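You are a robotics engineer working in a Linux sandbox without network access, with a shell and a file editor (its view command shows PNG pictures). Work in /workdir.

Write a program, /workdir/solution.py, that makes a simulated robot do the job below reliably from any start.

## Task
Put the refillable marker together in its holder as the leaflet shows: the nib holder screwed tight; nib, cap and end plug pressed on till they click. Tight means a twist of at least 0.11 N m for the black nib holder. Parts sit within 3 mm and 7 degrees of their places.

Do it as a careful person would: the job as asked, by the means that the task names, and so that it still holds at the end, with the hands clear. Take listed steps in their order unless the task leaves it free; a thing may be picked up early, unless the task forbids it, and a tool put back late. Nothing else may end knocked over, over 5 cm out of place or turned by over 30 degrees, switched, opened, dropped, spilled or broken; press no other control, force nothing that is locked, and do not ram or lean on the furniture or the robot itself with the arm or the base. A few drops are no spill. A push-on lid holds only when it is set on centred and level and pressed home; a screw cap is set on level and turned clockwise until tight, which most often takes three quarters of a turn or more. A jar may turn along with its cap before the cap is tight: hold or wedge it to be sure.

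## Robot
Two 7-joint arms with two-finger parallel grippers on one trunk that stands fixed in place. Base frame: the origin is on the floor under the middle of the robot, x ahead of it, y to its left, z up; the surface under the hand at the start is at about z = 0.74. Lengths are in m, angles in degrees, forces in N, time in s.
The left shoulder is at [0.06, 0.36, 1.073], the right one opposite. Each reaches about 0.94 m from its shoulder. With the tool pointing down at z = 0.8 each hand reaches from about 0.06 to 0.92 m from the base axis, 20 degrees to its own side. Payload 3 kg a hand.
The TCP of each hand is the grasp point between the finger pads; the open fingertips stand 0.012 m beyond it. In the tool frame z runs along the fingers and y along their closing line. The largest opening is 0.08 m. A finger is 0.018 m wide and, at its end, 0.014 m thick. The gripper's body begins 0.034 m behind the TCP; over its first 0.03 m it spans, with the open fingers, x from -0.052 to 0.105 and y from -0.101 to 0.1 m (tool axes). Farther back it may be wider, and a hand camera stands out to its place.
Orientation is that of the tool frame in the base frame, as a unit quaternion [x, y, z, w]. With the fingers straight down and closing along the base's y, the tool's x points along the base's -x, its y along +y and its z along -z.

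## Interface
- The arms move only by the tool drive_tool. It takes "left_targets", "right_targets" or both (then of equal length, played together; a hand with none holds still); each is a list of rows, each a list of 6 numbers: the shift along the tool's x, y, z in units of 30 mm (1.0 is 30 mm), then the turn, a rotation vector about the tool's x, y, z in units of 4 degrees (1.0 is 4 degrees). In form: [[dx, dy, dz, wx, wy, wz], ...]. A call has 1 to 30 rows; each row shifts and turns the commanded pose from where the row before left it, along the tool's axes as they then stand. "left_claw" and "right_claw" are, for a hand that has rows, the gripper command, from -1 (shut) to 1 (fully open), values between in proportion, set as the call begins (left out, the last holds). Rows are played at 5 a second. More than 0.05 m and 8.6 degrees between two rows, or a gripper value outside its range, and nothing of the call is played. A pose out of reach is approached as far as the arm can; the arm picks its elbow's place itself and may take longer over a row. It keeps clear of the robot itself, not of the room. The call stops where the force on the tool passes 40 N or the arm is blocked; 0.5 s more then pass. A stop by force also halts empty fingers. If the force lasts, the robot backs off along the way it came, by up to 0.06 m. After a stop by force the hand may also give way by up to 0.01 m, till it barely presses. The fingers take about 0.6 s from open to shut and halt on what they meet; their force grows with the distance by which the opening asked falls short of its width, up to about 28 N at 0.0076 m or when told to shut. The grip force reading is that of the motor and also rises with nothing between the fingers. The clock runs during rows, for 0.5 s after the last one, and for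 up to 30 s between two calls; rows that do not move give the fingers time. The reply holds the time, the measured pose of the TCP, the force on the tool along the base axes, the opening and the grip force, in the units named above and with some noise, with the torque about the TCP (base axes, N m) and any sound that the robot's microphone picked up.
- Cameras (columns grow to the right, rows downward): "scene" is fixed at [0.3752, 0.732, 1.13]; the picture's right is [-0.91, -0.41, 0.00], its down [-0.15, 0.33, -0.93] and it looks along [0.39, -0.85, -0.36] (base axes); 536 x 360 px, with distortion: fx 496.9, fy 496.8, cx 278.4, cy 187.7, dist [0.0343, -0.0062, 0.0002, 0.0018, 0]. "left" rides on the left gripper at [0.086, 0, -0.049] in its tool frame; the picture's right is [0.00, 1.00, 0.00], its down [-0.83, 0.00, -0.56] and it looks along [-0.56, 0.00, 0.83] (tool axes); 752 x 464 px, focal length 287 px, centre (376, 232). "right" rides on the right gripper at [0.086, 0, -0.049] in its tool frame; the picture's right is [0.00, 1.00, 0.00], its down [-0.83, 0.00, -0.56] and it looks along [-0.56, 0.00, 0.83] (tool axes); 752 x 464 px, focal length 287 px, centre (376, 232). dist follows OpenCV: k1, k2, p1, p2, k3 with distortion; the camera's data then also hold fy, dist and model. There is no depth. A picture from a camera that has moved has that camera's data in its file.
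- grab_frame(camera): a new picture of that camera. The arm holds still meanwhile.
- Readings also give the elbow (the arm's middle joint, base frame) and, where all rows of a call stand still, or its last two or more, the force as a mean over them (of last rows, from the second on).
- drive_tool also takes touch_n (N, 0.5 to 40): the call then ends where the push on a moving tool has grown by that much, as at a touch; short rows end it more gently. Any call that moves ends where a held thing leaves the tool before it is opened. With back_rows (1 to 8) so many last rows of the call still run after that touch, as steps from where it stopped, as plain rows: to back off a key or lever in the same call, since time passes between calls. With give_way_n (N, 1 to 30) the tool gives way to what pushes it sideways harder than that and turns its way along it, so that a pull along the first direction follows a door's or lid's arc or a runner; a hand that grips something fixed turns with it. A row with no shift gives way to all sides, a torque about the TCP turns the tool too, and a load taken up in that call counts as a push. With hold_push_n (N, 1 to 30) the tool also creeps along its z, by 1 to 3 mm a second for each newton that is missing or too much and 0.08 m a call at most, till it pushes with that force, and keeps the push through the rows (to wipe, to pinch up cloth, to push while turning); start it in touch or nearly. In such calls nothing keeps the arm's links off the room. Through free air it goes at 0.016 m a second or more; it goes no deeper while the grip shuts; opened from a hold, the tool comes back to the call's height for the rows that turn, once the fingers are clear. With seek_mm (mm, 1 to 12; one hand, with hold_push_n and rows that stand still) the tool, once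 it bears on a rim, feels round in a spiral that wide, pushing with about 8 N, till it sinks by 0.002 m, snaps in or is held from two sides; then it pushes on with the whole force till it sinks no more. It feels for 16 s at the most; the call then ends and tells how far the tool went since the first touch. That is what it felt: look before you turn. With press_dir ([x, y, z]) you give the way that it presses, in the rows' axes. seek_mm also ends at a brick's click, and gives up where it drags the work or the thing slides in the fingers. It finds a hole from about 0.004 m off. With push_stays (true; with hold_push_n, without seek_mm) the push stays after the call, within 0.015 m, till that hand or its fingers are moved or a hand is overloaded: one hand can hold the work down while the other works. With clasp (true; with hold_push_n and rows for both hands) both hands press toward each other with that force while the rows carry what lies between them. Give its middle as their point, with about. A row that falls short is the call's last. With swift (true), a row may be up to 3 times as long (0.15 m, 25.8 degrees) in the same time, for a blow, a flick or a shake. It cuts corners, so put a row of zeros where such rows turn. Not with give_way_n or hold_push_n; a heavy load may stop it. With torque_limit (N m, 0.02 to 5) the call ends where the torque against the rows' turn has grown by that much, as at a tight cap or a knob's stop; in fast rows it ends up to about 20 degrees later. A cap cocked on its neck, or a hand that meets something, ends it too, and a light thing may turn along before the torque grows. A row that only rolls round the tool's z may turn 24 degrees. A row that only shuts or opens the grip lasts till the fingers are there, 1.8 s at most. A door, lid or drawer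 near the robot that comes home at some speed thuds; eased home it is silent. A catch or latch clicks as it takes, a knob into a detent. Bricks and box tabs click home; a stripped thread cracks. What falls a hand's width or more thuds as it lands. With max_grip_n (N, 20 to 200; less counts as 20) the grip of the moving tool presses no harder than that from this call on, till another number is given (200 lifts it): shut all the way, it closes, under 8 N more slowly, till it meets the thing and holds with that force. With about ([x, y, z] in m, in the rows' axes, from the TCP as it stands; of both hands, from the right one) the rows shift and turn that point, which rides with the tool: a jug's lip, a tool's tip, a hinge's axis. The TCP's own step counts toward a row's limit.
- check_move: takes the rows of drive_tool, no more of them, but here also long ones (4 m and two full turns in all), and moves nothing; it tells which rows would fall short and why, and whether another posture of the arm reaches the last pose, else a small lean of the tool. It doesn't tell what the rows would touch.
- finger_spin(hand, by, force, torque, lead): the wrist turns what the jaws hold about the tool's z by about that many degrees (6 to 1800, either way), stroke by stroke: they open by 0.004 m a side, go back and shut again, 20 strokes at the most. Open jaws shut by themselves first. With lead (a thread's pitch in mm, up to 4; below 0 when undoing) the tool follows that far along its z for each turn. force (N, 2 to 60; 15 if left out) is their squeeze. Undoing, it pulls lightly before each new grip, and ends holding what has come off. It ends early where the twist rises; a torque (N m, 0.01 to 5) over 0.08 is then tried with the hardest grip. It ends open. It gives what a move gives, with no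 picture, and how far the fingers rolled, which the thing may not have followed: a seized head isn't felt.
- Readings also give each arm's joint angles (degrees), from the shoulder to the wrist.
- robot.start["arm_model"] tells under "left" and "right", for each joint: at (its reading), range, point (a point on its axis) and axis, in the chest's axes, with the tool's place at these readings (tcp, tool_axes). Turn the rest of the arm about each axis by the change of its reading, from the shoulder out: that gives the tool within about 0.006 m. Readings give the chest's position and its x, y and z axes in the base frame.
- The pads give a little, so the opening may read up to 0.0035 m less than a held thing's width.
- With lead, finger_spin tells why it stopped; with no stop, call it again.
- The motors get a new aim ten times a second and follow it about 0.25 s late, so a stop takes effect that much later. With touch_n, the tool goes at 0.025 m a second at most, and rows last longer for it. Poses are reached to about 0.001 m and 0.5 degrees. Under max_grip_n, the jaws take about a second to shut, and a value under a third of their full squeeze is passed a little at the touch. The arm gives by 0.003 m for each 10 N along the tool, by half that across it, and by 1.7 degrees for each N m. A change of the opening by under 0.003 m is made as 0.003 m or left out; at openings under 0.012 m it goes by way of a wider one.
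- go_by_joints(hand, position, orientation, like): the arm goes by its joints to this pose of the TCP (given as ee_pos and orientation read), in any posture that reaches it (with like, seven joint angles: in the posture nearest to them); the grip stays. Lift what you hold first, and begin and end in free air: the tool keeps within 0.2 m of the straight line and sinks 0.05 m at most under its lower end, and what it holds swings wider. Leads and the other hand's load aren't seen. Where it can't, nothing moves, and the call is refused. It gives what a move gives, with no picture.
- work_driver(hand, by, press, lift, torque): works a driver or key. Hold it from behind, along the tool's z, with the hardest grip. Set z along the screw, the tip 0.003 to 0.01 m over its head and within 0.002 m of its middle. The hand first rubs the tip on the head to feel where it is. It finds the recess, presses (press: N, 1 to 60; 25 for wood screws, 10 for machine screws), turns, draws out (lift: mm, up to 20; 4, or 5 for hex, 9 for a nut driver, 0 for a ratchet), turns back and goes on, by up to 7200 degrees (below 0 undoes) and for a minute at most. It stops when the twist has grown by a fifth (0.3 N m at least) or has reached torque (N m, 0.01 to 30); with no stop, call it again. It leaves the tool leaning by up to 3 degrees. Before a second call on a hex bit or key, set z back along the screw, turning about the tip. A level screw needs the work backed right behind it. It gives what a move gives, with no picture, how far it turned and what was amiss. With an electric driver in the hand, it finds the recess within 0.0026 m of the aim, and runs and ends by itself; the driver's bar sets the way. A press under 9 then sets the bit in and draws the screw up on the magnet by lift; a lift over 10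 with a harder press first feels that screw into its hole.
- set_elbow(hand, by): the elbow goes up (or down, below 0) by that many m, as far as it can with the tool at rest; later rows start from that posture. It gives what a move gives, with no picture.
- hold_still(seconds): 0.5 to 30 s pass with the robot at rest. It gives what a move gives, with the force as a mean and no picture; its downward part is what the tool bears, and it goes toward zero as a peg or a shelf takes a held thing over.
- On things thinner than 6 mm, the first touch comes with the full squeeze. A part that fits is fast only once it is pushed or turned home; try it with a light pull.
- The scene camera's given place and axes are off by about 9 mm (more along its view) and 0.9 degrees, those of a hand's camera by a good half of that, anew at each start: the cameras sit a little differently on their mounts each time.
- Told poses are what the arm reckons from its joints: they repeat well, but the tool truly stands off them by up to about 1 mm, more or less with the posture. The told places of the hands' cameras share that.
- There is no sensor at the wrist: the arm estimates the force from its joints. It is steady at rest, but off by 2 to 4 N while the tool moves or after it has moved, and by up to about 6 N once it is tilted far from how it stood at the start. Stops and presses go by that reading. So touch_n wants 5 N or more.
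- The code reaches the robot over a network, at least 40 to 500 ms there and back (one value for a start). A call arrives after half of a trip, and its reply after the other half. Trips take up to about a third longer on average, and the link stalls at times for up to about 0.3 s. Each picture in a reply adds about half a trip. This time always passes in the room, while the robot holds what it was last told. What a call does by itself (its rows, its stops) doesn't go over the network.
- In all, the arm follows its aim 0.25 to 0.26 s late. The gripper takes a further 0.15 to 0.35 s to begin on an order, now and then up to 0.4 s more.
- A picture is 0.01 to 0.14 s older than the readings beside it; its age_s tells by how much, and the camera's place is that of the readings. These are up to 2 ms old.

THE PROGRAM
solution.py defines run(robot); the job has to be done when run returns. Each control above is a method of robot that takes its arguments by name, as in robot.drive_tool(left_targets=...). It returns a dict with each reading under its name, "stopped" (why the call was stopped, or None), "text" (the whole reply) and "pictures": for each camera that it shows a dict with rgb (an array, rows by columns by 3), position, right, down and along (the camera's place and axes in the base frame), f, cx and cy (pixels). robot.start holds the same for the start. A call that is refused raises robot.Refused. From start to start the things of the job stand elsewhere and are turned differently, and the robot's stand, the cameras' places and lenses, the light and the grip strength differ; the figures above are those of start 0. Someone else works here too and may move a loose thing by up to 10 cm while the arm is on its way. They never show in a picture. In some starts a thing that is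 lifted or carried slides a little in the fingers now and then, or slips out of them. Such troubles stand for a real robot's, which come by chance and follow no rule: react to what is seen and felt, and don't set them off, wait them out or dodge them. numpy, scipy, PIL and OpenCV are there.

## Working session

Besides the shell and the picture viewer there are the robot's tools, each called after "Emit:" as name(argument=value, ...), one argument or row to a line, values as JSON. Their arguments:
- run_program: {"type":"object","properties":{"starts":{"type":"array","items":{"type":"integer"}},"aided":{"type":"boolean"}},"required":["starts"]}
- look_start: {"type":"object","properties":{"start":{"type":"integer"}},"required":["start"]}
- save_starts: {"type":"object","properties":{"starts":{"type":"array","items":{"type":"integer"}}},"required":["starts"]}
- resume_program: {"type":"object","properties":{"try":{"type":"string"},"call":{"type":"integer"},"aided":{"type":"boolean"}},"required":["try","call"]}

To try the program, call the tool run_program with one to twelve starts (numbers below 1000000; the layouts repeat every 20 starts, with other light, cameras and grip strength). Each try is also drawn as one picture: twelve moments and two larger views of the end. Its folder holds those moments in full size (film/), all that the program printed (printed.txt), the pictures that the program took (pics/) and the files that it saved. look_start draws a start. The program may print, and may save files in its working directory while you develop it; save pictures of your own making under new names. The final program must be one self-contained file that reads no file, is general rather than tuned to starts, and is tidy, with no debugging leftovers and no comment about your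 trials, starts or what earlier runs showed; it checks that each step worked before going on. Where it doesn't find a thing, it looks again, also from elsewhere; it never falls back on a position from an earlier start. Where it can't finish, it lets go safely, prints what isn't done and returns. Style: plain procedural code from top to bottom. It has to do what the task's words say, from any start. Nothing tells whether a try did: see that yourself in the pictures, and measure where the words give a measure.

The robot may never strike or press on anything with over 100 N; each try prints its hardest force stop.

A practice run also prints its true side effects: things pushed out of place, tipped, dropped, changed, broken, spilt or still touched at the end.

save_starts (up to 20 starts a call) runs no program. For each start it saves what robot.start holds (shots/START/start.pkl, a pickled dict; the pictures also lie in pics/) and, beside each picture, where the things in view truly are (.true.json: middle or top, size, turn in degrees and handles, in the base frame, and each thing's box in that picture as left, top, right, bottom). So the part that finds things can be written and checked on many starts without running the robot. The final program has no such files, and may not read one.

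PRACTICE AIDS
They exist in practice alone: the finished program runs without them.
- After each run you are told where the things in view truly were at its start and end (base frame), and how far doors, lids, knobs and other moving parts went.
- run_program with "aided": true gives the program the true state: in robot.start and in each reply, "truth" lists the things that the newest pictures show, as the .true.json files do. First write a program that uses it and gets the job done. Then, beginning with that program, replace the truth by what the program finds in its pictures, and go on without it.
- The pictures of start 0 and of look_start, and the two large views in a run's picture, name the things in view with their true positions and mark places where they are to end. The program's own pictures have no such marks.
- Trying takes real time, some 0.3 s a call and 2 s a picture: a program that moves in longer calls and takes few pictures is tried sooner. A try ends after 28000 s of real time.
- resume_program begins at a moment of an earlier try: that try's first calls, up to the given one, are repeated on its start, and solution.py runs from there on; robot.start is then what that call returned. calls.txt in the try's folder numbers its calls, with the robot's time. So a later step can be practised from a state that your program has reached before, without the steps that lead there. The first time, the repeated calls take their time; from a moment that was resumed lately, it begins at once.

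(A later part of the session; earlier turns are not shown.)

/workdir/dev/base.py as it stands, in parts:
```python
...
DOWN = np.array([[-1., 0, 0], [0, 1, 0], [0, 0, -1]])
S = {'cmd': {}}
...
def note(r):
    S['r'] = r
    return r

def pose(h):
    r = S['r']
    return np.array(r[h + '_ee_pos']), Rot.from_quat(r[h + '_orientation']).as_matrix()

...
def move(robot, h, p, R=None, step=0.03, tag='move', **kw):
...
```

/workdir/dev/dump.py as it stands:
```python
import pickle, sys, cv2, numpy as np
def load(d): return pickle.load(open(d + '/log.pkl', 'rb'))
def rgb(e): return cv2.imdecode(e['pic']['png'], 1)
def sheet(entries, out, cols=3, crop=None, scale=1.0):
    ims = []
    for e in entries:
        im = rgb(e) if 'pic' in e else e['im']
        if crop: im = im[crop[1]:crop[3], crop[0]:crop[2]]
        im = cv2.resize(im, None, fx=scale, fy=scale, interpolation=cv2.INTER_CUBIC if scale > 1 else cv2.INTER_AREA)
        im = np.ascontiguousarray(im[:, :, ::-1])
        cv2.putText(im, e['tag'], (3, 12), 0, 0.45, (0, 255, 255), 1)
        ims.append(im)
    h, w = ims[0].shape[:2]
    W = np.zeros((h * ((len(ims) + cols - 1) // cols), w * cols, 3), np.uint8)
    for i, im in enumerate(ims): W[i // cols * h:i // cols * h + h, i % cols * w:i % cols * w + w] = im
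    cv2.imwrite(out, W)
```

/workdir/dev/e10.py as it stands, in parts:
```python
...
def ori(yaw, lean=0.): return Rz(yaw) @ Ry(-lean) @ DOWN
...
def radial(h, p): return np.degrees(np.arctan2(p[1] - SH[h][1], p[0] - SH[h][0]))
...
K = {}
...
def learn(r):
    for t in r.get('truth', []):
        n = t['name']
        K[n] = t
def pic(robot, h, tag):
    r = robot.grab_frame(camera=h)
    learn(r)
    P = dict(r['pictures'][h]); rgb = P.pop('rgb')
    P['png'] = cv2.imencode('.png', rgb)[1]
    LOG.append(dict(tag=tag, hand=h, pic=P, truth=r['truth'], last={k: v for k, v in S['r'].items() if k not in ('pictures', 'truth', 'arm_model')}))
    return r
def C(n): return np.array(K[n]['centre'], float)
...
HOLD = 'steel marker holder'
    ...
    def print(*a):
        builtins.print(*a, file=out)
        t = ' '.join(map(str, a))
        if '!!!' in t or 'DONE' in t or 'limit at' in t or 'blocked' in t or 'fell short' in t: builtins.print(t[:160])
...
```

Emit:
run_program(
  starts=[37,108,100,101,102,103,104,106,107,109,110,111],
  aided=true,
)

```text
start 37: the program ran to its end; ended at 454 s after 368 calls; force stops 0; side effects: none; picture: runs/011_start37/film.png
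truly, at the start (base frame, m): steel marker holder middle [0.741, 0.141, 0.764], turned 15.0 degrees; marker barrel middle [0.727, 0.371, 0.797], turned -98.0 degrees; teal ink cartridge middle [0.717, 0.295, 0.799], turned -98.0 degrees; teal collar middle [0.645, 0.343, 0.754], turned -98.0 degrees; black nib holder middle [0.732, -0.029, 0.766], turned -96.0 degrees; felt nib middle [0.653, -0.02, 0.764], turned -96.0 degrees; white marker cap middle [0.725, -0.104, 0.775], turned -96.0 degrees; teal end plug middle [0.645, -0.096, 0.754], turned -96.0 degrees; nib tray middle [0.689, -0.062, 0.75], turned -96.0 degrees; barrel tray middle [0.682, 0.338, 0.753], turned -98.0 degrees
truly, at the end (base frame, m): steel marker holder middle [0.741, 0.141, 0.764], turned 15.0 degrees; marker barrel middle [0.741, 0.141, 0.814], turned -105.0 degrees; teal ink cartridge middle [0.741, 0.142, 0.828], turned -115.0 degrees; teal collar middle [0.741, 0.141, 0.851], turned -118.0 degrees; black nib holder middle [0.741, 0.141, 0.876], turned -33.0 degrees; felt nib middle [0.741, 0.141, 0.9], turned -68.0 degrees; white marker cap middle [0.741, 0.141, 0.901], turned -65.0 degrees; teal end plug middle [0.741, 0.141, 0.933], turned -67.0 degrees; barrel tray middle [0.682, 0.337, 0.753], turned -97.0 degrees; nib tray middle [0.689, -0.063, 0.75], turned -96.0 degrees
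DONE

start 108: the program ran to its end; ended at 525 s after 395 calls; force stops 0; side effects: none; picture: runs/011_start108/film.png
truly, at the start (base frame, m): steel marker holder middle [0.794, 0.029, 0.764], turned 73.0 degrees; marker barrel middle [0.77, 0.264, 0.797], turned -88.0 degrees; teal ink cartridge middle [0.773, 0.188, 0.799], turned -88.0 degrees; teal collar middle [0.693, 0.223, 0.754], turned -88.0 degrees; black nib holder middle [0.779, -0.132, 0.766], turned -90.0 degrees; felt nib middle [0.699, -0.132, 0.764], turned -90.0 degrees; white marker cap middle [0.779, -0.208, 0.775], turned -90.0 degrees; teal end plug middle [0.699, -0.208, 0.754], turned -90.0 degrees; barrel tray middle [0.731, 0.225, 0.753], turned -88.0 degrees; nib tray middle [0.739, -0.17, 0.75], turned -90.0 degrees
truly, at the end (base frame, m): steel marker holder middle [0.794, 0.029, 0.764], turned 73.0 degrees; marker barrel middle [0.794, 0.029, 0.814], turned -108.0 degrees; teal ink cartridge middle [0.794, 0.03, 0.828], turned -109.0 degrees; teal collar middle [0.794, 0.029, 0.851], turned -117.0 degrees; black nib holder middle [0.794, 0.029, 0.876], turned -38.0 degrees; felt nib middle [0.794, 0.029, 0.9], turned -69.0 degrees; white marker cap middle [0.794, 0.029, 0.901], turned -66.0 degrees; teal end plug middle [0.794, 0.029, 0.933], turned -67.0 degrees; barrel tray middle [0.731, 0.225, 0.753], turned -88.0 degrees; nib tray middle [0.739, -0.17, 0.75], turned -90.0 degrees
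DONE

start 100: the program ran to its end; ended at 410 s after 316 calls; force stops 0; side effects: none; picture: runs/011_start100/film.png
truly, at the start (base frame, m): steel marker holder middle [0.698, 0.084, 0.764], turned -163.0 degrees; marker barrel middle [0.734, 0.302, 0.797], turned -111.0 degrees; teal ink cartridge middle [0.706, 0.231, 0.799], turned -111.0 degrees; teal collar middle [0.647, 0.295, 0.754], turned -111.0 degrees; black nib holder middle [0.729, -0.082, 0.766], turned -90.0 degrees; felt nib middle [0.649, -0.082, 0.764], turned -90.0 degrees; white marker cap middle [0.729, -0.158, 0.775], turned -90.0 degrees; teal end plug middle [0.649, -0.158, 0.754], turned -90.0 degrees; nib tray middle [0.689, -0.12, 0.75], turned -90.0 degrees; barrel tray middle [0.683, 0.281, 0.753], turned -111.0 degrees
truly, at the end (base frame, m): steel marker holder middle [0.698, 0.084, 0.764], turned -163.0 degrees; marker barrel middle [0.698, 0.084, 0.814], turned -164.0 degrees; teal ink cartridge middle [0.698, 0.084, 0.828], turned -131.0 degrees; teal collar middle [0.698, 0.083, 0.851], turned -138.0 degrees; black nib holder middle [0.698, 0.084, 0.876], turned -71.0 degrees; felt nib middle [0.698, 0.084, 0.9], turned -62.0 degrees; white marker cap middle [0.698, 0.084, 0.901], turned -62.0 degrees; teal end plug middle [0.698, 0.084, 0.933], turned -61.0 degrees; barrel tray middle [0.683, 0.282, 0.753], turned -111.0 degrees; nib tray middle [0.689, -0.119, 0.75], turned -90.0 degrees
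DONE

start 101: the program ran to its end; ended at 462 s after 305 calls; force stops 0; side effects: none; picture: runs/011_start101/film.png
truly, at the start (base frame, m): steel marker holder middle [0.585, 0.016, 0.764], turned -17.0 degrees; marker barrel middle [0.67, 0.244, 0.797], turned -88.0 degrees; teal ink cartridge middle [0.673, 0.168, 0.799], turned -88.0 degrees; teal collar middle [0.594, 0.203, 0.754], turned -88.0 degrees; black nib holder middle [0.679, -0.132, 0.766], turned -90.0 degrees; felt nib middle [0.599, -0.132, 0.764], turned -90.0 degrees; white marker cap middle [0.679, -0.208, 0.775], turned -90.0 degrees; teal end plug middle [0.599, -0.208, 0.754], turned -90.0 degrees; barrel tray middle [0.632, 0.204, 0.753], turned -88.0 degrees; nib tray middle [0.639, -0.17, 0.75], turned -90.0 degrees
truly, at the end (base frame, m): steel marker holder middle [0.585, 0.016, 0.764], turned -17.0 degrees; marker barrel middle [0.585, 0.016, 0.814], turned -78.0 degrees; teal ink cartridge middle [0.585, 0.016, 0.828], turned -117.0 degrees; teal collar middle [0.585, 0.016, 0.851], turned -119.0 degrees; black nib holder middle [0.585, 0.016, 0.876], turned -70.0 degrees; felt nib middle [0.585, 0.016, 0.9], turned -61.0 degrees; white marker cap middle [0.585, 0.016, 0.901], turned -60.0 degrees; teal end plug middle [0.585, 0.016, 0.933], turned -64.0 degrees; barrel tray middle [0.632, 0.205, 0.753], turned -88.0 degrees; nib tray middle [0.639, -0.17, 0.75], turned -90.0 degrees
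!!! SLID marker barrel [ 0.7 -0.3  1.9] 1
DONE

start 102: the program ran to its end; ended at 519 s after 333 calls; force stops 0; side effects: none; picture: runs/011_start102/film.png
truly, at the start (base frame, m): steel marker holder middle [0.586, 0.071, 0.764], turned -36.0 degrees; marker barrel middle [0.681, 0.31, 0.797], turned -100.0 degrees; teal ink cartridge middle [0.667, 0.236, 0.799], turned -100.0 degrees; teal collar middle [0.598, 0.287, 0.754], turned -100.0 degrees; black nib holder middle [0.679, -0.082, 0.766], turned -90.0 degrees; felt nib middle [0.599, -0.082, 0.764], turned -90.0 degrees; white marker cap middle [0.679, -0.158, 0.775], turned -90.0 degrees; teal end plug middle [0.599, -0.158, 0.754], turned -90.0 degrees; barrel tray middle [0.635, 0.28, 0.753], turned -100.0 degrees; nib tray middle [0.639, -0.12, 0.75], turned -90.0 degrees; marker leaflet middle [0.893, 0.096, 0.873], turned -92.0 degrees
truly, at the end (base frame, m): steel marker holder middle [0.586, 0.071, 0.764], turned -36.0 degrees; marker barrel middle [0.586, 0.071, 0.814], turned -98.0 degrees; teal ink cartridge middle [0.586, 0.071, 0.828], turned -127.0 degrees; teal collar middle [0.586, 0.071, 0.851], turned -132.0 degrees; black nib holder middle [0.586, 0.071, 0.876], turned -66.0 degrees; felt nib middle [0.586, 0.071, 0.9], turned -58.0 degrees; white marker cap middle [0.586, 0.071, 0.901], turned -56.0 degrees; teal end plug middle [0.586, 0.071, 0.933], turned -57.0 degrees; barrel tray middle [0.635, 0.28, 0.753], turned -100.0 degrees; nib tray middle [0.639, -0.12, 0.75], turned -90.0 degrees
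DONE

start 103: the program ran to its end; ended at 481 s after 323 calls; force stops 0; side effects: none; picture: runs/011_start103/film.png
truly, at the start (base frame, m): steel marker holder middle [0.649, 0.019, 0.764], turned 89.0 degrees; marker barrel middle [0.686, 0.262, 0.797], turned -104.0 degrees; teal ink cartridge middle [0.667, 0.188, 0.799], turned -104.0 degrees; teal collar middle [0.601, 0.244, 0.754], turned -104.0 degrees; black nib holder middle [0.687, -0.164, 0.766], turned -95.0 degrees; felt nib middle [0.607, -0.156, 0.764], turned -95.0 degrees; white marker cap middle [0.68, -0.24, 0.775], turned -95.0 degrees; teal end plug middle [0.6, -0.232, 0.754], turned -95.0 degrees; barrel tray middle [0.638, 0.235, 0.753], turned -104.0 degrees; nib tray middle [0.643, -0.198, 0.75], turned -95.0 degrees; marker leaflet middle [0.868, 0.139, 0.873], turned -88.0 degrees
truly, at the end (base frame, m): steel marker holder middle [0.649, 0.019, 0.764], turned 89.0 degrees; marker barrel middle [0.649, 0.019, 0.814], turned -93.0 degrees; teal ink cartridge middle [0.649, 0.019, 0.828], turned -131.0 degrees; teal collar middle [0.649, 0.019, 0.851], turned -134.0 degrees; black nib holder middle [0.649, 0.019, 0.876], turned -74.0 degrees; felt nib middle [0.649, 0.019, 0.9], turned -68.0 degrees; white marker cap middle [0.649, 0.019, 0.901], turned -66.0 degrees; teal end plug middle [0.649, 0.019, 0.933], turned -67.0 degrees; barrel tray middle [0.638, 0.234, 0.753], turned -104.0 degrees; nib tray middle [0.643, -0.198, 0.75], turned -95.0 degrees
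DONE

start 104: the program ran to its end; ended at 502 s after 311 calls; force stops 0; side effects: none; picture: runs/011_start104/film.png
truly, at the start (base frame, m): steel marker holder middle [0.598, 0.079, 0.764], turned 109.0 degrees; marker barrel middle [0.666, 0.325, 0.797], turned -75.0 degrees; teal ink cartridge middle [0.685, 0.252, 0.799], turned -75.0 degrees; teal collar middle [0.6, 0.269, 0.754], turned -75.0 degrees; black nib holder middle [0.679, -0.082, 0.766], turned -90.0 degrees; felt nib middle [0.599, -0.082, 0.764], turned -90.0 degrees; white marker cap middle [0.679, -0.158, 0.775], turned -90.0 degrees; teal end plug middle [0.599, -0.158, 0.754], turned -90.0 degrees; barrel tray middle [0.637, 0.278, 0.753], turned -75.0 degrees; nib tray middle [0.639, -0.12, 0.75], turned -90.0 degrees; marker leaflet middle [0.885, 0.0, 0.873], turned -87.0 degrees
truly, at the end (base frame, m): steel marker holder middle [0.598, 0.079, 0.764], turned 109.0 degrees; marker barrel middle [0.598, 0.079, 0.814], turned -73.0 degrees; teal ink cartridge middle [0.598, 0.079, 0.828], turned -102.0 degrees; teal collar middle [0.598, 0.079, 0.851], turned -104.0 degrees; black nib holder middle [0.598, 0.079, 0.876], turned -65.0 degrees; felt nib middle [0.598, 0.079, 0.9], turned -60.0 degrees; white marker cap middle [0.598, 0.079, 0.901], turned -57.0 degrees; teal end plug middle [0.598, 0.079, 0.933], turned -57.0 degrees; barrel tray middle [0.637, 0.28, 0.753], turned -75.0 degrees; nib tray middle [0.639, -0.12, 0.75], turned -90.0 degrees
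!!! SLID marker barrel [-0.5  1.1 32.7] 1
DONE

start 106: the program ran to its end; ended at 553 s after 406 calls; force stops 0; side effects: none; picture: runs/011_start106/film.png
truly, at the start (base frame, m): steel marker holder middle [0.649, 0.071, 0.764], turned 63.0 degrees; marker barrel middle [0.676, 0.32, 0.797], turned -89.0 degrees; teal ink cartridge middle [0.678, 0.244, 0.799], turned -89.0 degrees; teal collar middle [0.599, 0.281, 0.754], turned -89.0 degrees; black nib holder middle [0.679, -0.082, 0.766], turned -90.0 degrees; felt nib middle [0.599, -0.082, 0.764], turned -90.0 degrees; white marker cap middle [0.679, -0.158, 0.775], turned -90.0 degrees; teal end plug middle [0.599, -0.158, 0.754], turned -90.0 degrees; barrel tray middle [0.637, 0.281, 0.753], turned -89.0 degrees; nib tray middle [0.639, -0.12, 0.75], turned -90.0 degrees
truly, at the end (base frame, m): steel marker holder middle [0.649, 0.071, 0.764], turned 63.0 degrees; marker barrel middle [0.649, 0.071, 0.814], turned -58.0 degrees; teal ink cartridge middle [0.648, 0.071, 0.828], turned -108.0 degrees; teal collar middle [0.649, 0.071, 0.851], turned -117.0 degrees; black nib holder middle [0.649, 0.071, 0.876], turned -75.0 degrees; felt nib middle [0.649, 0.071, 0.9], turned -66.0 degrees; white marker cap middle [0.649, 0.071, 0.901], turned -59.0 degrees; teal end plug middle [0.649, 0.071, 0.933], turned -65.0 degrees; barrel tray middle [0.637, 0.28, 0.753], turned -89.0 degrees; nib tray middle [0.639, -0.12, 0.75], turned -90.0 degrees
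!!! SLID marker barrel [ 1.3 -0.2  2.7] 0
!!! SLID black nib holder [ 0.1 -1.5 -1.4] 1
DONE

start 107: the program ran to its end; ended at 370 s after 317 calls; force stops 0; side effects: none; picture: runs/011_start107/film.png
truly, at the start (base frame, m): steel marker holder middle [0.694, -0.003, 0.764], turned -67.0 degrees; marker barrel middle [0.679, 0.248, 0.797], turned -90.0 degrees; teal ink cartridge middle [0.679, 0.172, 0.799], turned -90.0 degrees; teal collar middle [0.601, 0.21, 0.754], turned -90.0 degrees; black nib holder middle [0.679, -0.132, 0.766], turned -90.0 degrees; felt nib middle [0.599, -0.132, 0.764], turned -90.0 degrees; white marker cap middle [0.679, -0.208, 0.775], turned -90.0 degrees; teal end plug middle [0.599, -0.208, 0.754], turned -90.0 degrees; nib tray middle [0.639, -0.17, 0.75], turned -90.0 degrees; barrel tray middle [0.639, 0.21, 0.753], turned -90.0 degrees; marker leaflet middle [0.909, -0.091, 0.873], turned -96.0 degrees
truly, at the end (base frame, m): steel marker holder middle [0.694, -0.003, 0.764], turned -67.0 degrees; marker barrel middle [0.694, -0.003, 0.814], turned -68.0 degrees; teal ink cartridge middle [0.694, -0.003, 0.828], turned -114.0 degrees; teal collar middle [0.694, -0.003, 0.851], turned -116.0 degrees; black nib holder middle [0.694, -0.003, 0.876], turned -81.0 degrees; felt nib middle [0.694, -0.003, 0.9], turned -68.0 degrees; white marker cap middle [0.694, -0.003, 0.901], turned -65.0 degrees; teal end plug middle [0.694, -0.003, 0.933], turned -65.0 degrees; barrel tray middle [0.639, 0.209, 0.753], turned -90.0 degrees; nib tray middle [0.639, -0.171, 0.75], turned -90.0 degrees
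DONE

start 109: the program ran to its end; ended at 438 s after 314 calls; force stops 0; side effects: none; picture: runs/011_start109/film.png
truly, at the start (base frame, m): steel marker holder middle [0.603, -0.026, 0.764], turned -26.0 degrees; marker barrel middle [0.671, 0.195, 0.797], turned -81.0 degrees; teal ink cartridge middle [0.683, 0.12, 0.799], turned -81.0 degrees; teal collar middle [0.6, 0.145, 0.754], turned -81.0 degrees; black nib holder middle [0.679, -0.182, 0.766], turned -90.0 degrees; felt nib middle [0.599, -0.182, 0.764], turned -90.0 degrees; white marker cap middle [0.679, -0.258, 0.775], turned -90.0 degrees; teal end plug middle [0.599, -0.258, 0.754], turned -90.0 degrees; barrel tray middle [0.638, 0.151, 0.753], turned -81.0 degrees; nib tray middle [0.639, -0.22, 0.75], turned -90.0 degrees; marker leaflet middle [0.876, -0.019, 0.873], turned -97.0 degrees
truly, at the end (base frame, m): steel marker holder middle [0.603, -0.026, 0.764], turned -26.0 degrees; marker barrel middle [0.603, -0.026, 0.814], turned -88.0 degrees; teal ink cartridge middle [0.603, -0.025, 0.828], turned -112.0 degrees; teal collar middle [0.603, -0.026, 0.851], turned -115.0 degrees; black nib holder middle [0.603, -0.026, 0.876], turned -72.0 degrees; felt nib middle [0.603, -0.026, 0.9], turned -64.0 degrees; white marker cap middle [0.603, -0.026, 0.901], turned -61.0 degrees; teal end plug middle [0.603, -0.026, 0.933], turned -61.0 degrees; nib tray middle [0.639, -0.22, 0.75], turned -90.0 degrees; barrel tray middle [0.638, 0.15, 0.753], turned -81.0 degrees
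DONE

start 110: the program ran to its end; ended at 523 s after 359 calls; force stops 0; side effects: none; picture: runs/011_start110/film.png
truly, at the start (base frame, m): steel marker holder middle [0.697, 0.062, 0.764], turned 14.0 degrees; marker barrel middle [0.675, 0.323, 0.797], turned -95.0 degrees; teal ink cartridge middle [0.667, 0.248, 0.799], turned -95.0 degrees; teal collar middle [0.593, 0.293, 0.754], turned -95.0 degrees; black nib holder middle [0.678, -0.084, 0.766], turned -94.0 degrees; felt nib middle [0.598, -0.078, 0.764], turned -94.0 degrees; white marker cap middle [0.673, -0.159, 0.775], turned -94.0 degrees; teal end plug middle [0.593, -0.154, 0.754], turned -94.0 degrees; barrel tray middle [0.631, 0.289, 0.753], turned -95.0 degrees; marker leaflet middle [0.885, 0.113, 0.873], turned -86.0 degrees; nib tray middle [0.635, -0.119, 0.75], turned -94.0 degrees
truly, at the end (base frame, m): steel marker holder middle [0.697, 0.062, 0.764], turned 14.0 degrees; marker barrel middle [0.697, 0.062, 0.814], turned -106.0 degrees; teal ink cartridge middle [0.697, 0.063, 0.828], turned -118.0 degrees; teal collar middle [0.697, 0.062, 0.851], turned -118.0 degrees; black nib holder middle [0.697, 0.062, 0.876], turned -73.0 degrees; felt nib middle [0.697, 0.062, 0.9], turned -68.0 degrees; white marker cap middle [0.697, 0.062, 0.901], turned -65.0 degrees; teal end plug middle [0.697, 0.062, 0.933], turned -67.0 degrees; barrel tray middle [0.631, 0.288, 0.753], turned -95.0 degrees; nib tray middle [0.635, -0.12, 0.75], turned -94.0 degrees
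DONE

start 111: the program ran to its end; ended at 587 s after 412 calls; force stops 0; side effects: none; picture: runs/011_start111/film.png
truly, at the start (base frame, m): steel marker holder middle [0.644, -0.04, 0.764], turned 53.0 degrees; marker barrel middle [0.727, 0.195, 0.797], turned -86.0 degrees; teal ink cartridge middle [0.733, 0.119, 0.799], turned -86.0 degrees; teal collar middle [0.652, 0.152, 0.754], turned -86.0 degrees; black nib holder middle [0.729, -0.182, 0.766], turned -90.0 degrees; felt nib middle [0.649, -0.182, 0.764], turned -90.0 degrees; white marker cap middle [0.729, -0.258, 0.775], turned -90.0 degrees; teal end plug middle [0.649, -0.258, 0.754], turned -90.0 degrees; nib tray middle [0.689, -0.22, 0.75], turned -90.0 degrees; barrel tray middle [0.69, 0.154, 0.753], turned -86.0 degrees; marker leaflet middle [0.922, -0.162, 0.873], turned -91.0 degrees
truly, at the end (base frame, m): steel marker holder middle [0.643, -0.04, 0.764], turned 52.0 degrees; marker barrel middle [0.643, -0.041, 0.814], turned -68.0 degrees; teal ink cartridge middle [0.643, -0.04, 0.828], turned -115.0 degrees; teal collar middle [0.643, -0.041, 0.851], turned -118.0 degrees; black nib holder middle [0.643, -0.04, 0.876], turned -74.0 degrees; felt nib middle [0.643, -0.04, 0.9], turned -67.0 degrees; white marker cap middle [0.643, -0.04, 0.901], turned -64.0 degrees; teal end plug middle [0.643, -0.04, 0.933], turned -64.0 degrees; nib tray middle [0.689, -0.22, 0.75], turned -90.0 degrees; barrel tray middle [0.69, 0.155, 0.753], turned -86.0 degrees
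DONE
```

```bash
cd /workdir; sed -n 1,26p runs/011_start104/full.txt | cut -c1-170; for s in 37 108 104 111 106; do echo == $s; grep stroke runs/011_start$s/full.txt | tail -4; done; grep -h "heard" runs/011_*/full.txt | grep -v press | awk '{print $2,$5}' | tr '\n' ' '; for s in runs/011_*; do grep -m1 "^grip" $s/full.txt | awk '{print $(NF-2)}'; done | tr '\n' ' '
```

```text
== marker barrel
lean 0 yaw -11 -15
settle1 l [666.  325.1 825.7] [  0.   -0.3 -15.1] F [-1.1, 1.6, 0.5] M [-0.21, 0.01, 0.03] op 0.0521 0.1 t 29.4  
grip l [666.  325.1 825.7] [  0.2  -0.3 -15.1] F [-1.0, 1.7, 0.6] M [-0.2, 0.01, 0.02] op 0.0199 25.8 t 31.7  
    rel marker barrel [  0.   -0.1 -27.7] 0 -75.0
lift l [665.7 324.9 865.9] [  0.   -0.3 -15.1] F [-0.5, 0.3, 2.1] M [-0.16, 0.1, 0.07] op 0.0151 26.4 t 34.2  
    rel marker barrel [  0.3   0.1 -59.9] 1 -76.0
move l [666.  324.8 954.4] [  0.   -0.2 -14.9] F [-0.5, 1.1, 0.2] M [-0.29, -0.03, -0.07] op 0.0151 26.4 t 36.4  
    rel marker barrel [  0.    0.2 -59.4] 1 -76.0
move l [597.3  79.3 953.6] [  0.3  -0.3 -11.3] F [-0.4, 2.1, -0.1] M [-0.34, 0.13, -0.04] op 0.0151 25.9 t 39.2  
    rel marker barrel [  0.7   0.7 -59.6] 1 -72.0
settle0 l [597.7  79.  908.4] [  0.1   0.2 -11.1] F [-1.8, 0.5, -0.8] M [-0.19, -0.03, 0.05] op 0.0151 25.6 t 41.4  
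    rel marker barrel [  0.3   1.  -59.4] 1 -72.0
!!! SLID marker barrel [-0.5  1.1 32.7] 1
down l [598.3  78.9 874.1] [  0.1   0.2 -10.8] F [-0.6, 1.4, 1.3] M [-0.18, 0.0, 0.11] op 0.0151 26.1 t 44.9 stopped in row 8 (left hand): TOUCH 
    rel marker barrel [  0.7   0.1 -59.1] 1 -72.0
    foot 0.762 home 0.762
press1 goal 0.8746 l [598.2  78.5 874.1] [  0.1   0.  -10.8] F [-0.9, 2.7, 8.6] M [-0.17, 0.07, 0.15] op 0.0151 26.1 t 48.0  
    foot 0.762 home 0.762 tilt 1
None l [597.7  78.6 874.1] [  0.1   0.1 -10.8] F [0.1, 1.5, 1.6] M [-0.2, 0.1, 0.08] op 0.0521 0.0 t 51.4  
    foot 0.762 home 0.762 tilt 0
== teal ink cartridge
lean 0 yaw -28 -3
settle0 l [685.1 251.6 855.3] [ 0.2  0.1 -3. ] F [-1.6, 0.5, 1.3] M [-0.08, -0.11, -0.07] op 0.0521 0.0 t 60.5  
grip l [685.  251.7 855.5] [ 0.2  0.1 -3. ] F [-1.7, 0.6, 1.6] M [-0.1, -0.12, -0.08] op 0.0101 25.5 t 63.0  
    rel teal ink cartridge [  0.    0.3 -56.5] 0 -75.0
== 37
  stroke 15 tw 0.09 [-0.7, -1.3, -0.8] foot 0.856 129.0 -107.0 15.0  
  stroke 16 tw -0.03 [-0.1, -0.7, -0.9] foot 0.856 69.0 -107.0 15.0  
  stroke 17 tw -0.03 [-0.7, -1.7, 1.0] foot 0.855 9.0 -108.0 15.0  
  stroke 18 tw 0.14 [0.7, -1.9, -1.9] foot 0.855 -36.0 -108.0 15.0  
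== 108
  stroke 19 tw 0.08 [0.6, -0.3, -0.1] foot 0.855 -39.0 -110.0 73.0  
  stroke 20 tw 0.06 [-0.6, -1.9, -1.3] foot 0.855 -39.0 -110.0 73.0  
  stroke 21 tw 0.05 [0.3, -1.9, 2.5] foot 0.855 -39.0 -110.0 73.0  
  stroke 22 tw 0.16 [-0.9, -2.0, 0.0] foot 0.855 -40.0 -110.0 73.0  
== 104
  stroke 9 tw 0.01 [-0.2, 2.5, -1.7] foot 0.856 75.0 -73.0 109.0  
  stroke 10 tw -0.01 [1.6, 0.5, -0.1] foot 0.855 -26.0 -74.0 109.0  
  stroke 11 tw 0.11 [0.9, 0.7, -2.4] foot 0.855 -66.0 -75.0 109.0  
  stroke 12 tw 0.15 [2.4, 0.5, 0.4] foot 0.855 -66.0 -74.0 109.0  
== 111
  stroke 22 tw 0.10 [-1.9, -1.3, 1.2] foot 0.855 -77.0 -71.0 53.0  
  stroke 23 tw 0.10 [-0.3, -1.6, 1.6] foot 0.855 -77.0 -71.0 53.0  
  stroke 24 tw 0.08 [-0.2, -1.1, 0.2] foot 0.855 -77.0 -70.0 53.0  
  stroke 25 tw 0.07 [1.0, -0.7, 1.7] foot 0.855 -77.0 -70.0 53.0  
== 106
  stroke 22 tw 0.04 [0.7, -1.1, -0.7] foot 0.855 -77.0 -61.0 63.0  
  stroke 23 tw 0.04 [-1.8, -0.4, 0.7] foot 0.855 -78.0 -61.0 63.0  
  stroke 24 tw 0.05 [0.3, -0.7, -0.2] foot 0.855 -78.0 -61.0 63.0  
  stroke 25 tw 0.06 [1.5, 0.8, -0.4] foot 0.855 -78.0 -61.0 63.0  
snap 17.4] snap 15.3] snap 17.7] snap 13.8] snap 10.3] snap 17.9] snap 14.2] snap 16.5] snap 15.6] snap 15.0] snap 13.8] snap 13.3] snap 13.7] snap 15.6] snap 8.4] snap 15.0] snap 14.6] snap 17.1] snap 13.0] snap 14.1] snap 11.9] snap 13.2] snap 18.5] snap 21.0] snap 14.7] snap 19.9] snap 8.7] snap 14.1] snap 19.4] snap 12.1] snap 16.3] snap 19.7] snap 16.3] snap 13.8] snap 19.9] snap 14.6] 34.8 28.6 27.2 27.9 25.8 43.0 40.6 42.6 38.1 36.9 28.8 32.1 
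```

```bash
cd /workdir && grep -n "stroke" runs/011_start106/full.txt | cut -c1-100 | head -16; grep -n "max_grip" runs/011_start106/calls.txt | cut -c1-150 | sed -n '1,8p;16,19p'; sed -n 200,215p runs/011_start106/calls.txt | cut -c1-150
```

```text
80:  stroke 0 tw -0.01 [-1.8, -1.0, 2.9] foot 0.861 -113.0 -58.0 63.0  
81:  stroke 1 tw 0.03 [-0.3, -1.2, 0.2] foot 0.86 147.0 -59.0 63.0  
82:  stroke 2 tw 0.03 [-0.4, -1.5, 0.8] foot 0.86 47.0 -60.0 63.0  
83:  stroke 3 tw 0.03 [0.3, -0.7, 0.6] foot 0.859 -53.0 -59.0 63.0  
84:  stroke 4 tw 0.01 [-0.4, -0.3, 1.6] foot 0.859 -152.0 -59.0 63.0  
85:  stroke 5 tw 0.00 [-1.4, -0.7, 4.6] foot 0.858 108.0 -60.0 63.0  
86:  stroke 6 tw 0.02 [-3.2, -2.3, 1.3] foot 0.858 9.0 -59.0 63.0  
87:  stroke 7 tw 0.01 [-1.0, -1.9, 1.2] foot 0.857 -90.0 -60.0 63.0  
88:  stroke 8 tw 0.01 [-1.7, -1.9, 2.5] foot 0.856 170.0 -60.0 63.0  
89:  stroke 9 tw -0.01 [-0.8, -0.5, 2.7] foot 0.856 70.0 -59.0 63.0  
90:  stroke 10 tw -0.02 [-1.0, -1.7, 2.4] foot 0.855 -30.0 -59.0 63.0  
91:  stroke 11 tw 0.11 [-1.2, -1.2, -0.3] foot 0.855 -70.0 -61.0 63.0  
92:  stroke 12 tw 0.08 [0.3, -0.2, 0.4] foot 0.855 -72.0 -61.0 63.0  
93:  stroke 13 tw 0.09 [0.8, -1.1, -0.9] foot 0.855 -73.0 -61.0 63.0  
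94:  stroke 14 tw 0.07 [-1.6, 0.3, 0.5] foot 0.855 -74.0 -61.0 63.0  
95:  stroke 15 tw 0.09 [1.2, 0.0, 0.4] foot 0.855 -75.0 -61.0 63.0  
200 248.8 s drive_tool
201 249.8 s drive_tool
202 251.0 s drive_tool
203 254.6 s drive_tool
204 256.0 s drive_tool
205 259.6 s drive_tool
206 260.9 s drive_tool
207 260.9 s grab_frame
208 262.2 s drive_tool
209 263.4 s drive_tool
210 267.0 s drive_tool
211 268.6 s drive_tool
212 272.2 s drive_tool
213 273.5 s drive_tool
214 274.7 s drive_tool
215 275.9 s drive_tool
```

```bash
cd /workdir && python - <<'EOF'
import sys; sys.path.insert(0,'dev')
from dump import *
for s in (106,104):
    L=load(f'runs/011_start{s}')
    g=[l.split()[0] for l in open(f'runs/011_start{s}/calls.txt') if 'grab' in l]
    print(s,[(e['tag'].replace('marker ','').replace('teal ','').replace('black nib holder','nh'),n) for e,n in zip(L,g) if e['tag'].split(':')[-1] in ('over','rel','pre') or 'screw' in e['tag']])
EOF
cat > dev/e11.py <<'EOF'
def run(robot):
    note(robot.start); learn(robot.start)
    h = 'right'; name = 'black nib holder'
    pic(robot, h, 'x')
    p, R = pose(h)
    H = C(HOLD); y0 = radial(h, H)
    def st(): return ' nh %s bar %s hold %s' % (K[name]['yaw'], K['marker barrel']['yaw'], K[HOLD]['yaw'])
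    def rest(n=3):
        r = note(robot.drive_tool(right_targets=[[0] * 6] * n)); learn(r); return r['right_moment'][2]
    def yawnow(): return Rot.from_matrix(pose(h)[1] @ DOWN.T).as_euler('xyz', degrees=True)[2]
    for stroke, (g, first) in enumerate([(200, 100), (200, 20)]):
        note(robot.drive_tool(right_targets=[[0] * 6], right_claw=-0.3))
        move(robot, h, p, ori(y0 + 50), tag=None)
        m0 = rest()
        note(robot.drive_tool(right_targets=[[0] * 6], right_claw=-1, max_grip_n=g))
        print('grip', S['r']['right_gripper_force'], 'm0', m0, rest(), st())
        note(robot.drive_tool(right_targets=[[0, 0, 0, 0, 0, first / 4 / 20]] * 20))
        print(round(yawnow(), 1), rest(), st())
    for k in range(22):
        r = note(robot.drive_tool(right_targets=[[0, 0, 0, 0, 0, 0.25]] * 3))
        m1 = r['right_moment'][2]
        print(round(yawnow(), 1), m1, rest(), st(), r.get('heard') or '')
    print(rest(10), rest(10))
    note(robot.drive_tool(right_targets=[[0] * 6], right_claw=-0.3))
    print('open', round(yawnow(), 1), rest(), st())
EOF
sed -n '1,/^def run/p' dev/e10.py | sed '$d' > dev/lib10.py; cat dev/base.py dev/lib10.py dev/e11.py > solution.py
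```

```text
106 [('barrel:pre', '21'), ('barrel:over', '30'), ('barrel:rel', '40'), ('ink cartridge:pre', '46'), ('ink cartridge:over', '60'), ('ink cartridge:rel', '77'), ('collar:pre', '85'), ('collar:over', '99'), ('collar:rel', '111'), ('nh:pre', '128'), ('nh:over', '142'), ('screw0', '150'), ('screw3', '169'), ('screw6', '188'), ('screw9', '207'), ('screw12', '226'), ('screw15', '245'), ('screw18', '264'), ('screw21', '283'), ('screw24', '302'), ('nh:rel', '317'), ('felt nib:pre', '323'), ('felt nib:over', '333'), ('felt nib:rel', '345'), ('white cap:pre', '352'), ('white cap:over', '361'), ('white cap:rel', '373'), ('end plug:pre', '379'), ('end plug:over', '392'), ('end plug:rel', '405')]
104 [('barrel:pre', '19'), ('barrel:over', '28'), ('barrel:rel', '37'), ('ink cartridge:pre', '43'), ('ink cartridge:over', '56'), ('ink cartridge:rel', '75'), ('collar:pre', '81'), ('collar:over', '91'), ('collar:rel', '102'), ('nh:pre', '119'), ('nh:over', '128'), ('screw0', '135'), ('screw3', '154'), ('screw6', '173'), ('screw9', '192'), ('screw12', '211'), ('nh:rel', '218'), ('felt nib:pre', '224'), ('felt nib:over', '238'), ('felt nib:rel', '250'), ('white cap:pre', '258'), ('white cap:over', '268'), ('white cap:rel', '281'), ('end plug:pre', '288'), ('end plug:over', '299'), ('end plug:rel', '310')]
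```

Emit:
resume_program(
  try="011_start106",
  call=209,
  aided=true,
)

```text
start 106: the program ran to its end; ended at 353 s after 63 calls; force stops 0; side effects: none; picture: runs/012_start106/film.png
truly, at the start (base frame, m): steel marker holder middle [0.649, 0.071, 0.764], turned 63.0 degrees; marker barrel middle [0.676, 0.32, 0.797], turned -89.0 degrees; teal ink cartridge middle [0.678, 0.244, 0.799], turned -89.0 degrees; teal collar middle [0.599, 0.281, 0.754], turned -89.0 degrees; black nib holder middle [0.679, -0.082, 0.766], turned -90.0 degrees; felt nib middle [0.599, -0.082, 0.764], turned -90.0 degrees; white marker cap middle [0.679, -0.158, 0.775], turned -90.0 degrees; teal end plug middle [0.599, -0.158, 0.754], turned -90.0 degrees; barrel tray middle [0.637, 0.281, 0.753], turned -89.0 degrees; nib tray middle [0.639, -0.12, 0.75], turned -90.0 degrees
truly, at the end (base frame, m): steel marker holder middle [0.65, 0.071, 0.764], turned 58.0 degrees; marker barrel middle [0.65, 0.071, 0.815], turned -65.0 degrees; teal ink cartridge middle [0.65, 0.071, 0.828], turned -115.0 degrees; teal collar middle [0.65, 0.071, 0.851], turned -126.0 degrees; black nib holder middle [0.65, 0.071, 0.876], turned -89.0 degrees; felt nib middle [0.599, -0.082, 0.764], turned -90.0 degrees; white marker cap middle [0.679, -0.158, 0.775], turned -90.0 degrees; teal end plug middle [0.599, -0.158, 0.754], turned -90.0 degrees; nib tray middle [0.639, -0.12, 0.75], turned -90.0 degrees; barrel tray middle [0.637, 0.28, 0.753], turned -89.0 degrees; marker leaflet middle [0.905, 0.069, 0.873], turned -84.0 degrees
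grip 43.2 m0 -0.03 -0.02  nh 70.0 bar -58.0 hold 63.0
-13.7 0.1  nh -30.0 bar -59.0 hold 63.0
grip 43.0 m0 -0.04 -0.03  nh -30.0 bar -59.0 hold 63.0
66.4 0.08  nh -50.0 bar -59.0 hold 63.0
63.2 0.09 0.1  nh -54.0 bar -60.0 hold 63.0 
60.5 0.05 0.05  nh -56.0 bar -60.0 hold 63.0 
57.4 -0.01 0.0  nh -60.0 bar -60.0 hold 63.0 
54.3 0.06 0.06  nh -63.0 bar -60.0 hold 63.0 
51.6 0.15 0.12  nh -65.0 bar -60.0 hold 63.0 
48.7 0.16 0.13  nh -68.0 bar -61.0 hold 63.0 
45.8 0.08 0.01  nh -71.0 bar -61.0 hold 63.0 
43.1 0.31 0.22  nh -74.0 bar -61.0 hold 63.0 
40.0 0.31 0.16  nh -76.0 bar -61.0 hold 63.0 
37.1 0.34 0.2  nh -79.0 bar -62.0 hold 62.0 
34.2 0.39 0.29  nh -81.0 bar -62.0 hold 61.0 
31.0 0.42 0.31  nh -82.0 bar -63.0 hold 61.0 
28.2 0.5 0.37  nh -83.0 bar -63.0 hold 60.0 
25.1 0.5 0.37  nh -83.0 bar -63.0 hold 60.0 
22.1 0.47 0.35  nh -84.0 bar -63.0 hold 60.0 
19.1 0.44 0.33  nh -84.0 bar -63.0 hold 60.0 
16.1 0.34 0.25  nh -84.0 bar -63.0 hold 60.0 
13.4 0.45 0.34  nh -85.0 bar -64.0 hold 60.0 
10.2 0.5 0.41  nh -87.0 bar -65.0 hold 58.0 
7.1 0.55 0.45  nh -88.0 bar -65.0 hold 58.0 
4.1 0.51 0.39  nh -89.0 bar -66.0 hold 58.0 
1.3 0.37 0.27  nh -89.0 bar -66.0 hold 58.0 
0.16 0.12
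open 0.3 0.02  nh -89.0 bar -65.0 hold 58.0
```

```bash
cd /workdir && cat > dev/vis.py <<'EOF'
import numpy as np, cv2
from scipy.spatial.transform import Rotation as Rot

def turn(rotvec): return Rot.from_rotvec(rotvec).as_matrix()
def Rz(d): return turn([0, 0, np.radians(d)])

def make_view(pic, mount=np.zeros(6)):
    img = cv2.GaussianBlur(pic['rgb'].astype(np.float32), (0, 0), 0.7)
    img = np.sqrt(img + 8) * 16
    return dict(img=img, rgb=pic['rgb'], told=(np.array([pic['right'], pic['down'], pic['along']], float).T, np.array(pic['position'], float)),
                f=pic['f'], c=np.array([pic['cx'], pic['cy']], float), mount=np.array(mount))

def camera(view, mount=None):
    mount = view['mount'] if mount is None else mount
    R, p = view['told']
    return R @ turn(mount[3:6]), p + R @ mount[:3]

def project(view, X, mount=None):
    R, p = camera(view, mount)
    Y = (X - p) @ R
    return view['f'] * Y[..., :2] / np.maximum(Y[..., 2:], 1e-3) + view['c']

def sample(img, uv):
    flat = uv.reshape(-1, 2).astype(np.float32)
    pad = -len(flat) % 1024
    flat = np.vstack([flat, np.zeros((pad, 2), np.float32)]).reshape(-1, 1024, 2)
    out = cv2.remap(img, flat, None, cv2.INTER_LINEAR, borderMode=cv2.BORDER_REPLICATE)
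    return out.reshape(-1, *img.shape[2:])[:uv[..., 0].size].reshape(*uv.shape[:-1], *img.shape[2:])

# piece: (sides, z0, z1, r0, r1) ; ring: (sides, z, r)   in mm
def hidden(pieces, X, eye):
    out = np.zeros(len(X), bool)
    D = eye - X
    for sides, z0, z1, r0, r1 in pieces:
        n = sides or 24
        a = 2 * np.pi * (np.arange(n) + 0.5) / n
        k = 1.0 if sides else np.cos(np.pi / n)
        slope = (r1 - r0) / (z1 - z0) * k
        N = np.vstack([np.c_[np.cos(a), np.sin(a), np.full(n, -slope)], [0, 0, 1], [0, 0, -1]])
        d = np.r_[np.full(n, r0 * k - slope * z0), z1, -z0] - 0.1
        gap, rate = d - X @ N.T, D @ N.T
        t = gap / np.where(np.abs(rate) < 1e-9, 1e-9, rate)
        enter = np.maximum(np.where(rate < 0, t, 0).max(1), 0)
        leave = np.minimum(np.where(rate >= 0, t, 1).min(1), 1)
        out |= enter < leave
    return out

def outline(body, eye, gap=1.5):
    """eye in mm, body frame -> points, tangents, ids"""
    P, T, I = [], [], []
    def line(a, b, i):
        n = int(np.linalg.norm(b - a) / gap)
        if n >= 1:
            s = (np.arange(n) + 0.5) / n
            P.append(a + np.outer(s, b - a)); T.append(np.tile((b - a) / np.linalg.norm(b - a), (n, 1))); I.extend([i] * n)
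    for i, (sides, z, r) in enumerate(body['rings']):
        if sides:
            a = 2 * np.pi * np.arange(sides + 1) / sides
            V = np.c_[np.cos(a), np.sin(a), 0 * a] * r / np.cos(np.pi / sides) + [0, 0, z]
            for j in range(sides): line(0.92 * V[j] + 0.08 * V[j + 1], 0.08 * V[j] + 0.92 * V[j + 1], i)
        else:
            n = max(12, int(2 * np.pi * r / gap))
            a = 2 * np.pi * np.arange(n) / n
            P.append(np.c_[r * np.cos(a), r * np.sin(a), np.full(n, z)]); T.append(np.c_[-np.sin(a), np.cos(a), 0 * a]); I.extend([i] * n)
    for i, (sides, z0, z1, r0, r1) in enumerate(body['pieces']):
        slope = (r1 - r0) / (z1 - z0)
        if sides:
            a = 2 * np.pi * np.arange(sides) / sides
            facing = eye[0] * np.cos(a + np.pi / sides) + eye[1] * np.sin(a + np.pi / sides) > r0 + slope * (eye[2] - z0)
            angles, k = a[facing != np.roll(facing, 1)], 1 / np.cos(np.pi / sides)
        else:
            c = (r0 + slope * (eye[2] - z0)) / max(np.hypot(eye[0], eye[1]), 1e-6)
            angles, k = (np.arctan2(eye[1], eye[0]) + np.array([-1, 1]) * np.arccos(c) if abs(c) < 1 else []), 1
        for a in angles:
            u = np.array([np.cos(a), np.sin(a), 0]) * k
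            line(u * r0 + [0, 0, z0], u * r1 + [0, 0, z1], 100 + i)
    P, T, I = np.vstack(P), np.vstack(T), np.array(I)
    keep = ~hidden(body['pieces'] + body.get('screens', []), P, eye)
    return P[keep], T[keep], I[keep]

def placed(pose):
    """pose: x y z tiltx tilty yaw(rad)"""
    return turn([pose[3], pose[4], 0]) @ turn([0, 0, pose[5]]), np.array(pose[:3])

def contour(view, body, pose, mount=None, gap=1.5, others=()):
    R, t = placed(pose)
    eye = camera(view, mount)[1]
    P, T, I = outline(body, (eye - t) @ R * 1000, gap)
    X = P @ R.T / 1000 + t
    uv = project(view, X, mount)
    d = project(view, X + T @ R.T * 1e-4, mount) - uv
    n = d[:, ::-1] * [1, -1] / np.maximum(np.linalg.norm(d, axis=1, keepdims=True), 1e-9)
    h, w = view['img'].shape[:2]
    keep = (uv[:, 0] > 3) & (uv[:, 0] < w - 4) & (uv[:, 1] > 3) & (uv[:, 1] < h - 4)
    for b, q in others:
        Ro, to = placed(q)
        keep &= ~hidden(b['pieces'], (X - to) @ Ro * 1000, (eye - to) @ Ro * 1000)
    return P[keep], uv[keep], n[keep], I[keep]

def nearest_edges(view, uv, n, reach):
    s = np.arange(-reach - 1, reach + 1.01, 0.5)
    t = n[:, ::-1] * [1, -1]
    line = uv[:, None] + s[None, :, None] * n[:, None]
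    prof = sum(sample(view['img'], line + k * t[:, None]) for k in (-1, 0, 1)) / 3
    g = np.linalg.norm(prof[:, 2:] - prof[:, :-2], axis=2)
    s = s[1:-1]
    peak = (g[:, 1:-1] >= g[:, :-2]) & (g[:, 1:-1] > g[:, 2:])
    merit = np.where(peak, g[:, 1:-1] * np.exp(-0.5 * (s[1:-1] / reach) ** 2 * 2), 0)
    j = merit.argmax(1) + 1
    i = np.arange(len(g))
    a, b, c = g[i, j - 1], g[i, j], g[i, j + 1]
    off = s[j] + 0.25 * (a - c) / np.minimum(a - 2 * b + c, -1e-6)
    ok = merit.max(1) > 0
    return np.where(ok, off, 0), np.where(ok, np.clip((b - 2) / 8, 0, 1), 0)

def draw(view, items, scale=3, crop=None, mount=None):
    im = cv2.resize(view['rgb'], None, fx=scale, fy=scale, interpolation=cv2.INTER_CUBIC)
    allp = []
    for body, pose in items:
        P, uv, n, I = contour(view, body, pose, mount)
        allp.append(uv)
        for u in uv: cv2.circle(im, tuple(int(round(v)) for v in (u + 0.5) * scale - 0.5), 1, (255, 0, 0), -1)
    if crop:
        u = np.vstack(allp); c = ((u.min(0) + u.max(0)) / 2 * scale).astype(int)
        im = cv2.copyMakeBorder(im, crop[1], crop[1], crop[0], crop[0], 0)
        im = im[c[1] + crop[1] // 2:c[1] + crop[1] // 2 + crop[1], c[0] + crop[0] // 2:c[0] + crop[0] // 2 + crop[0]]
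    return im
EOF
cat > dev/data.py <<'EOF'
import sys, glob; sys.path.insert(0, '/workdir/dev')
from dump import *
from vis import *
HOLD = 'steel marker holder'
def V(e, mount=np.zeros(6)):
    p = dict(e['pic']); p['rgb'] = rgb(e); return make_view(p, mount)
def T(e, n):
    for t in e['truth']:
        if t['name'] == n: return t
def grid(ims, out, cols):
    sheet([dict(im=i, tag=t) for i, t in ims], out, cols)
EOF
python - <<'EOF'
import sys; sys.path.insert(0,'dev')
from data import *
L=load('runs/011_start107')
ims=[]
for e in L[1:5]:
    v=V(e); t=T(e,HOLD)
    print(e['pic']['position'],e['pic']['right'],e['pic']['f'],t)
    uv=project(v,np.array([*t['centre'][:2],0.775])).astype(int)
    im=cv2.copyMakeBorder(v['rgb'],150,150,150,150,0)[uv[1]+40:uv[1]+260,uv[0]+30:uv[0]+270]
    ims.append((cv2.resize(im,None,fx=3,fy=3,interpolation=cv2.INTER_CUBIC),e['tag']))
grid(ims,'m1.png',2)
EOF
```

```text
[0.6198 0.0398 0.9979] [ 0.4981  0.8671 -0.0011] 287.1 {'name': 'steel marker holder', 'centre': [0.694, -0.003, 0.764], 'size': [0.1, 0.1, 0.048], 'yaw': -67.0, 'tilt': 0, 'foot_top_z': [0.74, 0.788]}
[ 0.605  -0.027   0.9318] [-0.2635  0.9646 -0.0062] 287.1 {'name': 'steel marker holder', 'centre': [0.694, -0.003, 0.764], 'size': [0.1, 0.1, 0.048], 'yaw': -67.0, 'tilt': 0, 'foot_top_z': [0.74, 0.788]}
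[0.6714 0.0868 0.9332] [ 0.9671  0.2543 -0.0049] 287.1 {'name': 'steel marker holder', 'centre': [0.694, -0.003, 0.764], 'size': [0.1, 0.1, 0.048], 'yaw': -67.0, 'tilt': 0, 'foot_top_z': [0.74, 0.788]}
[0.6094 0.0463 0.927 ] [ 0.492   0.8706 -0.0048] 287.1 {'name': 'steel marker holder', 'centre': [0.694, -0.003, 0.764], 'size': [0.1, 0.1, 0.048], 'yaw': -67.0, 'tilt': 0, 'foot_top_z': [0.74, 0.788]}
```

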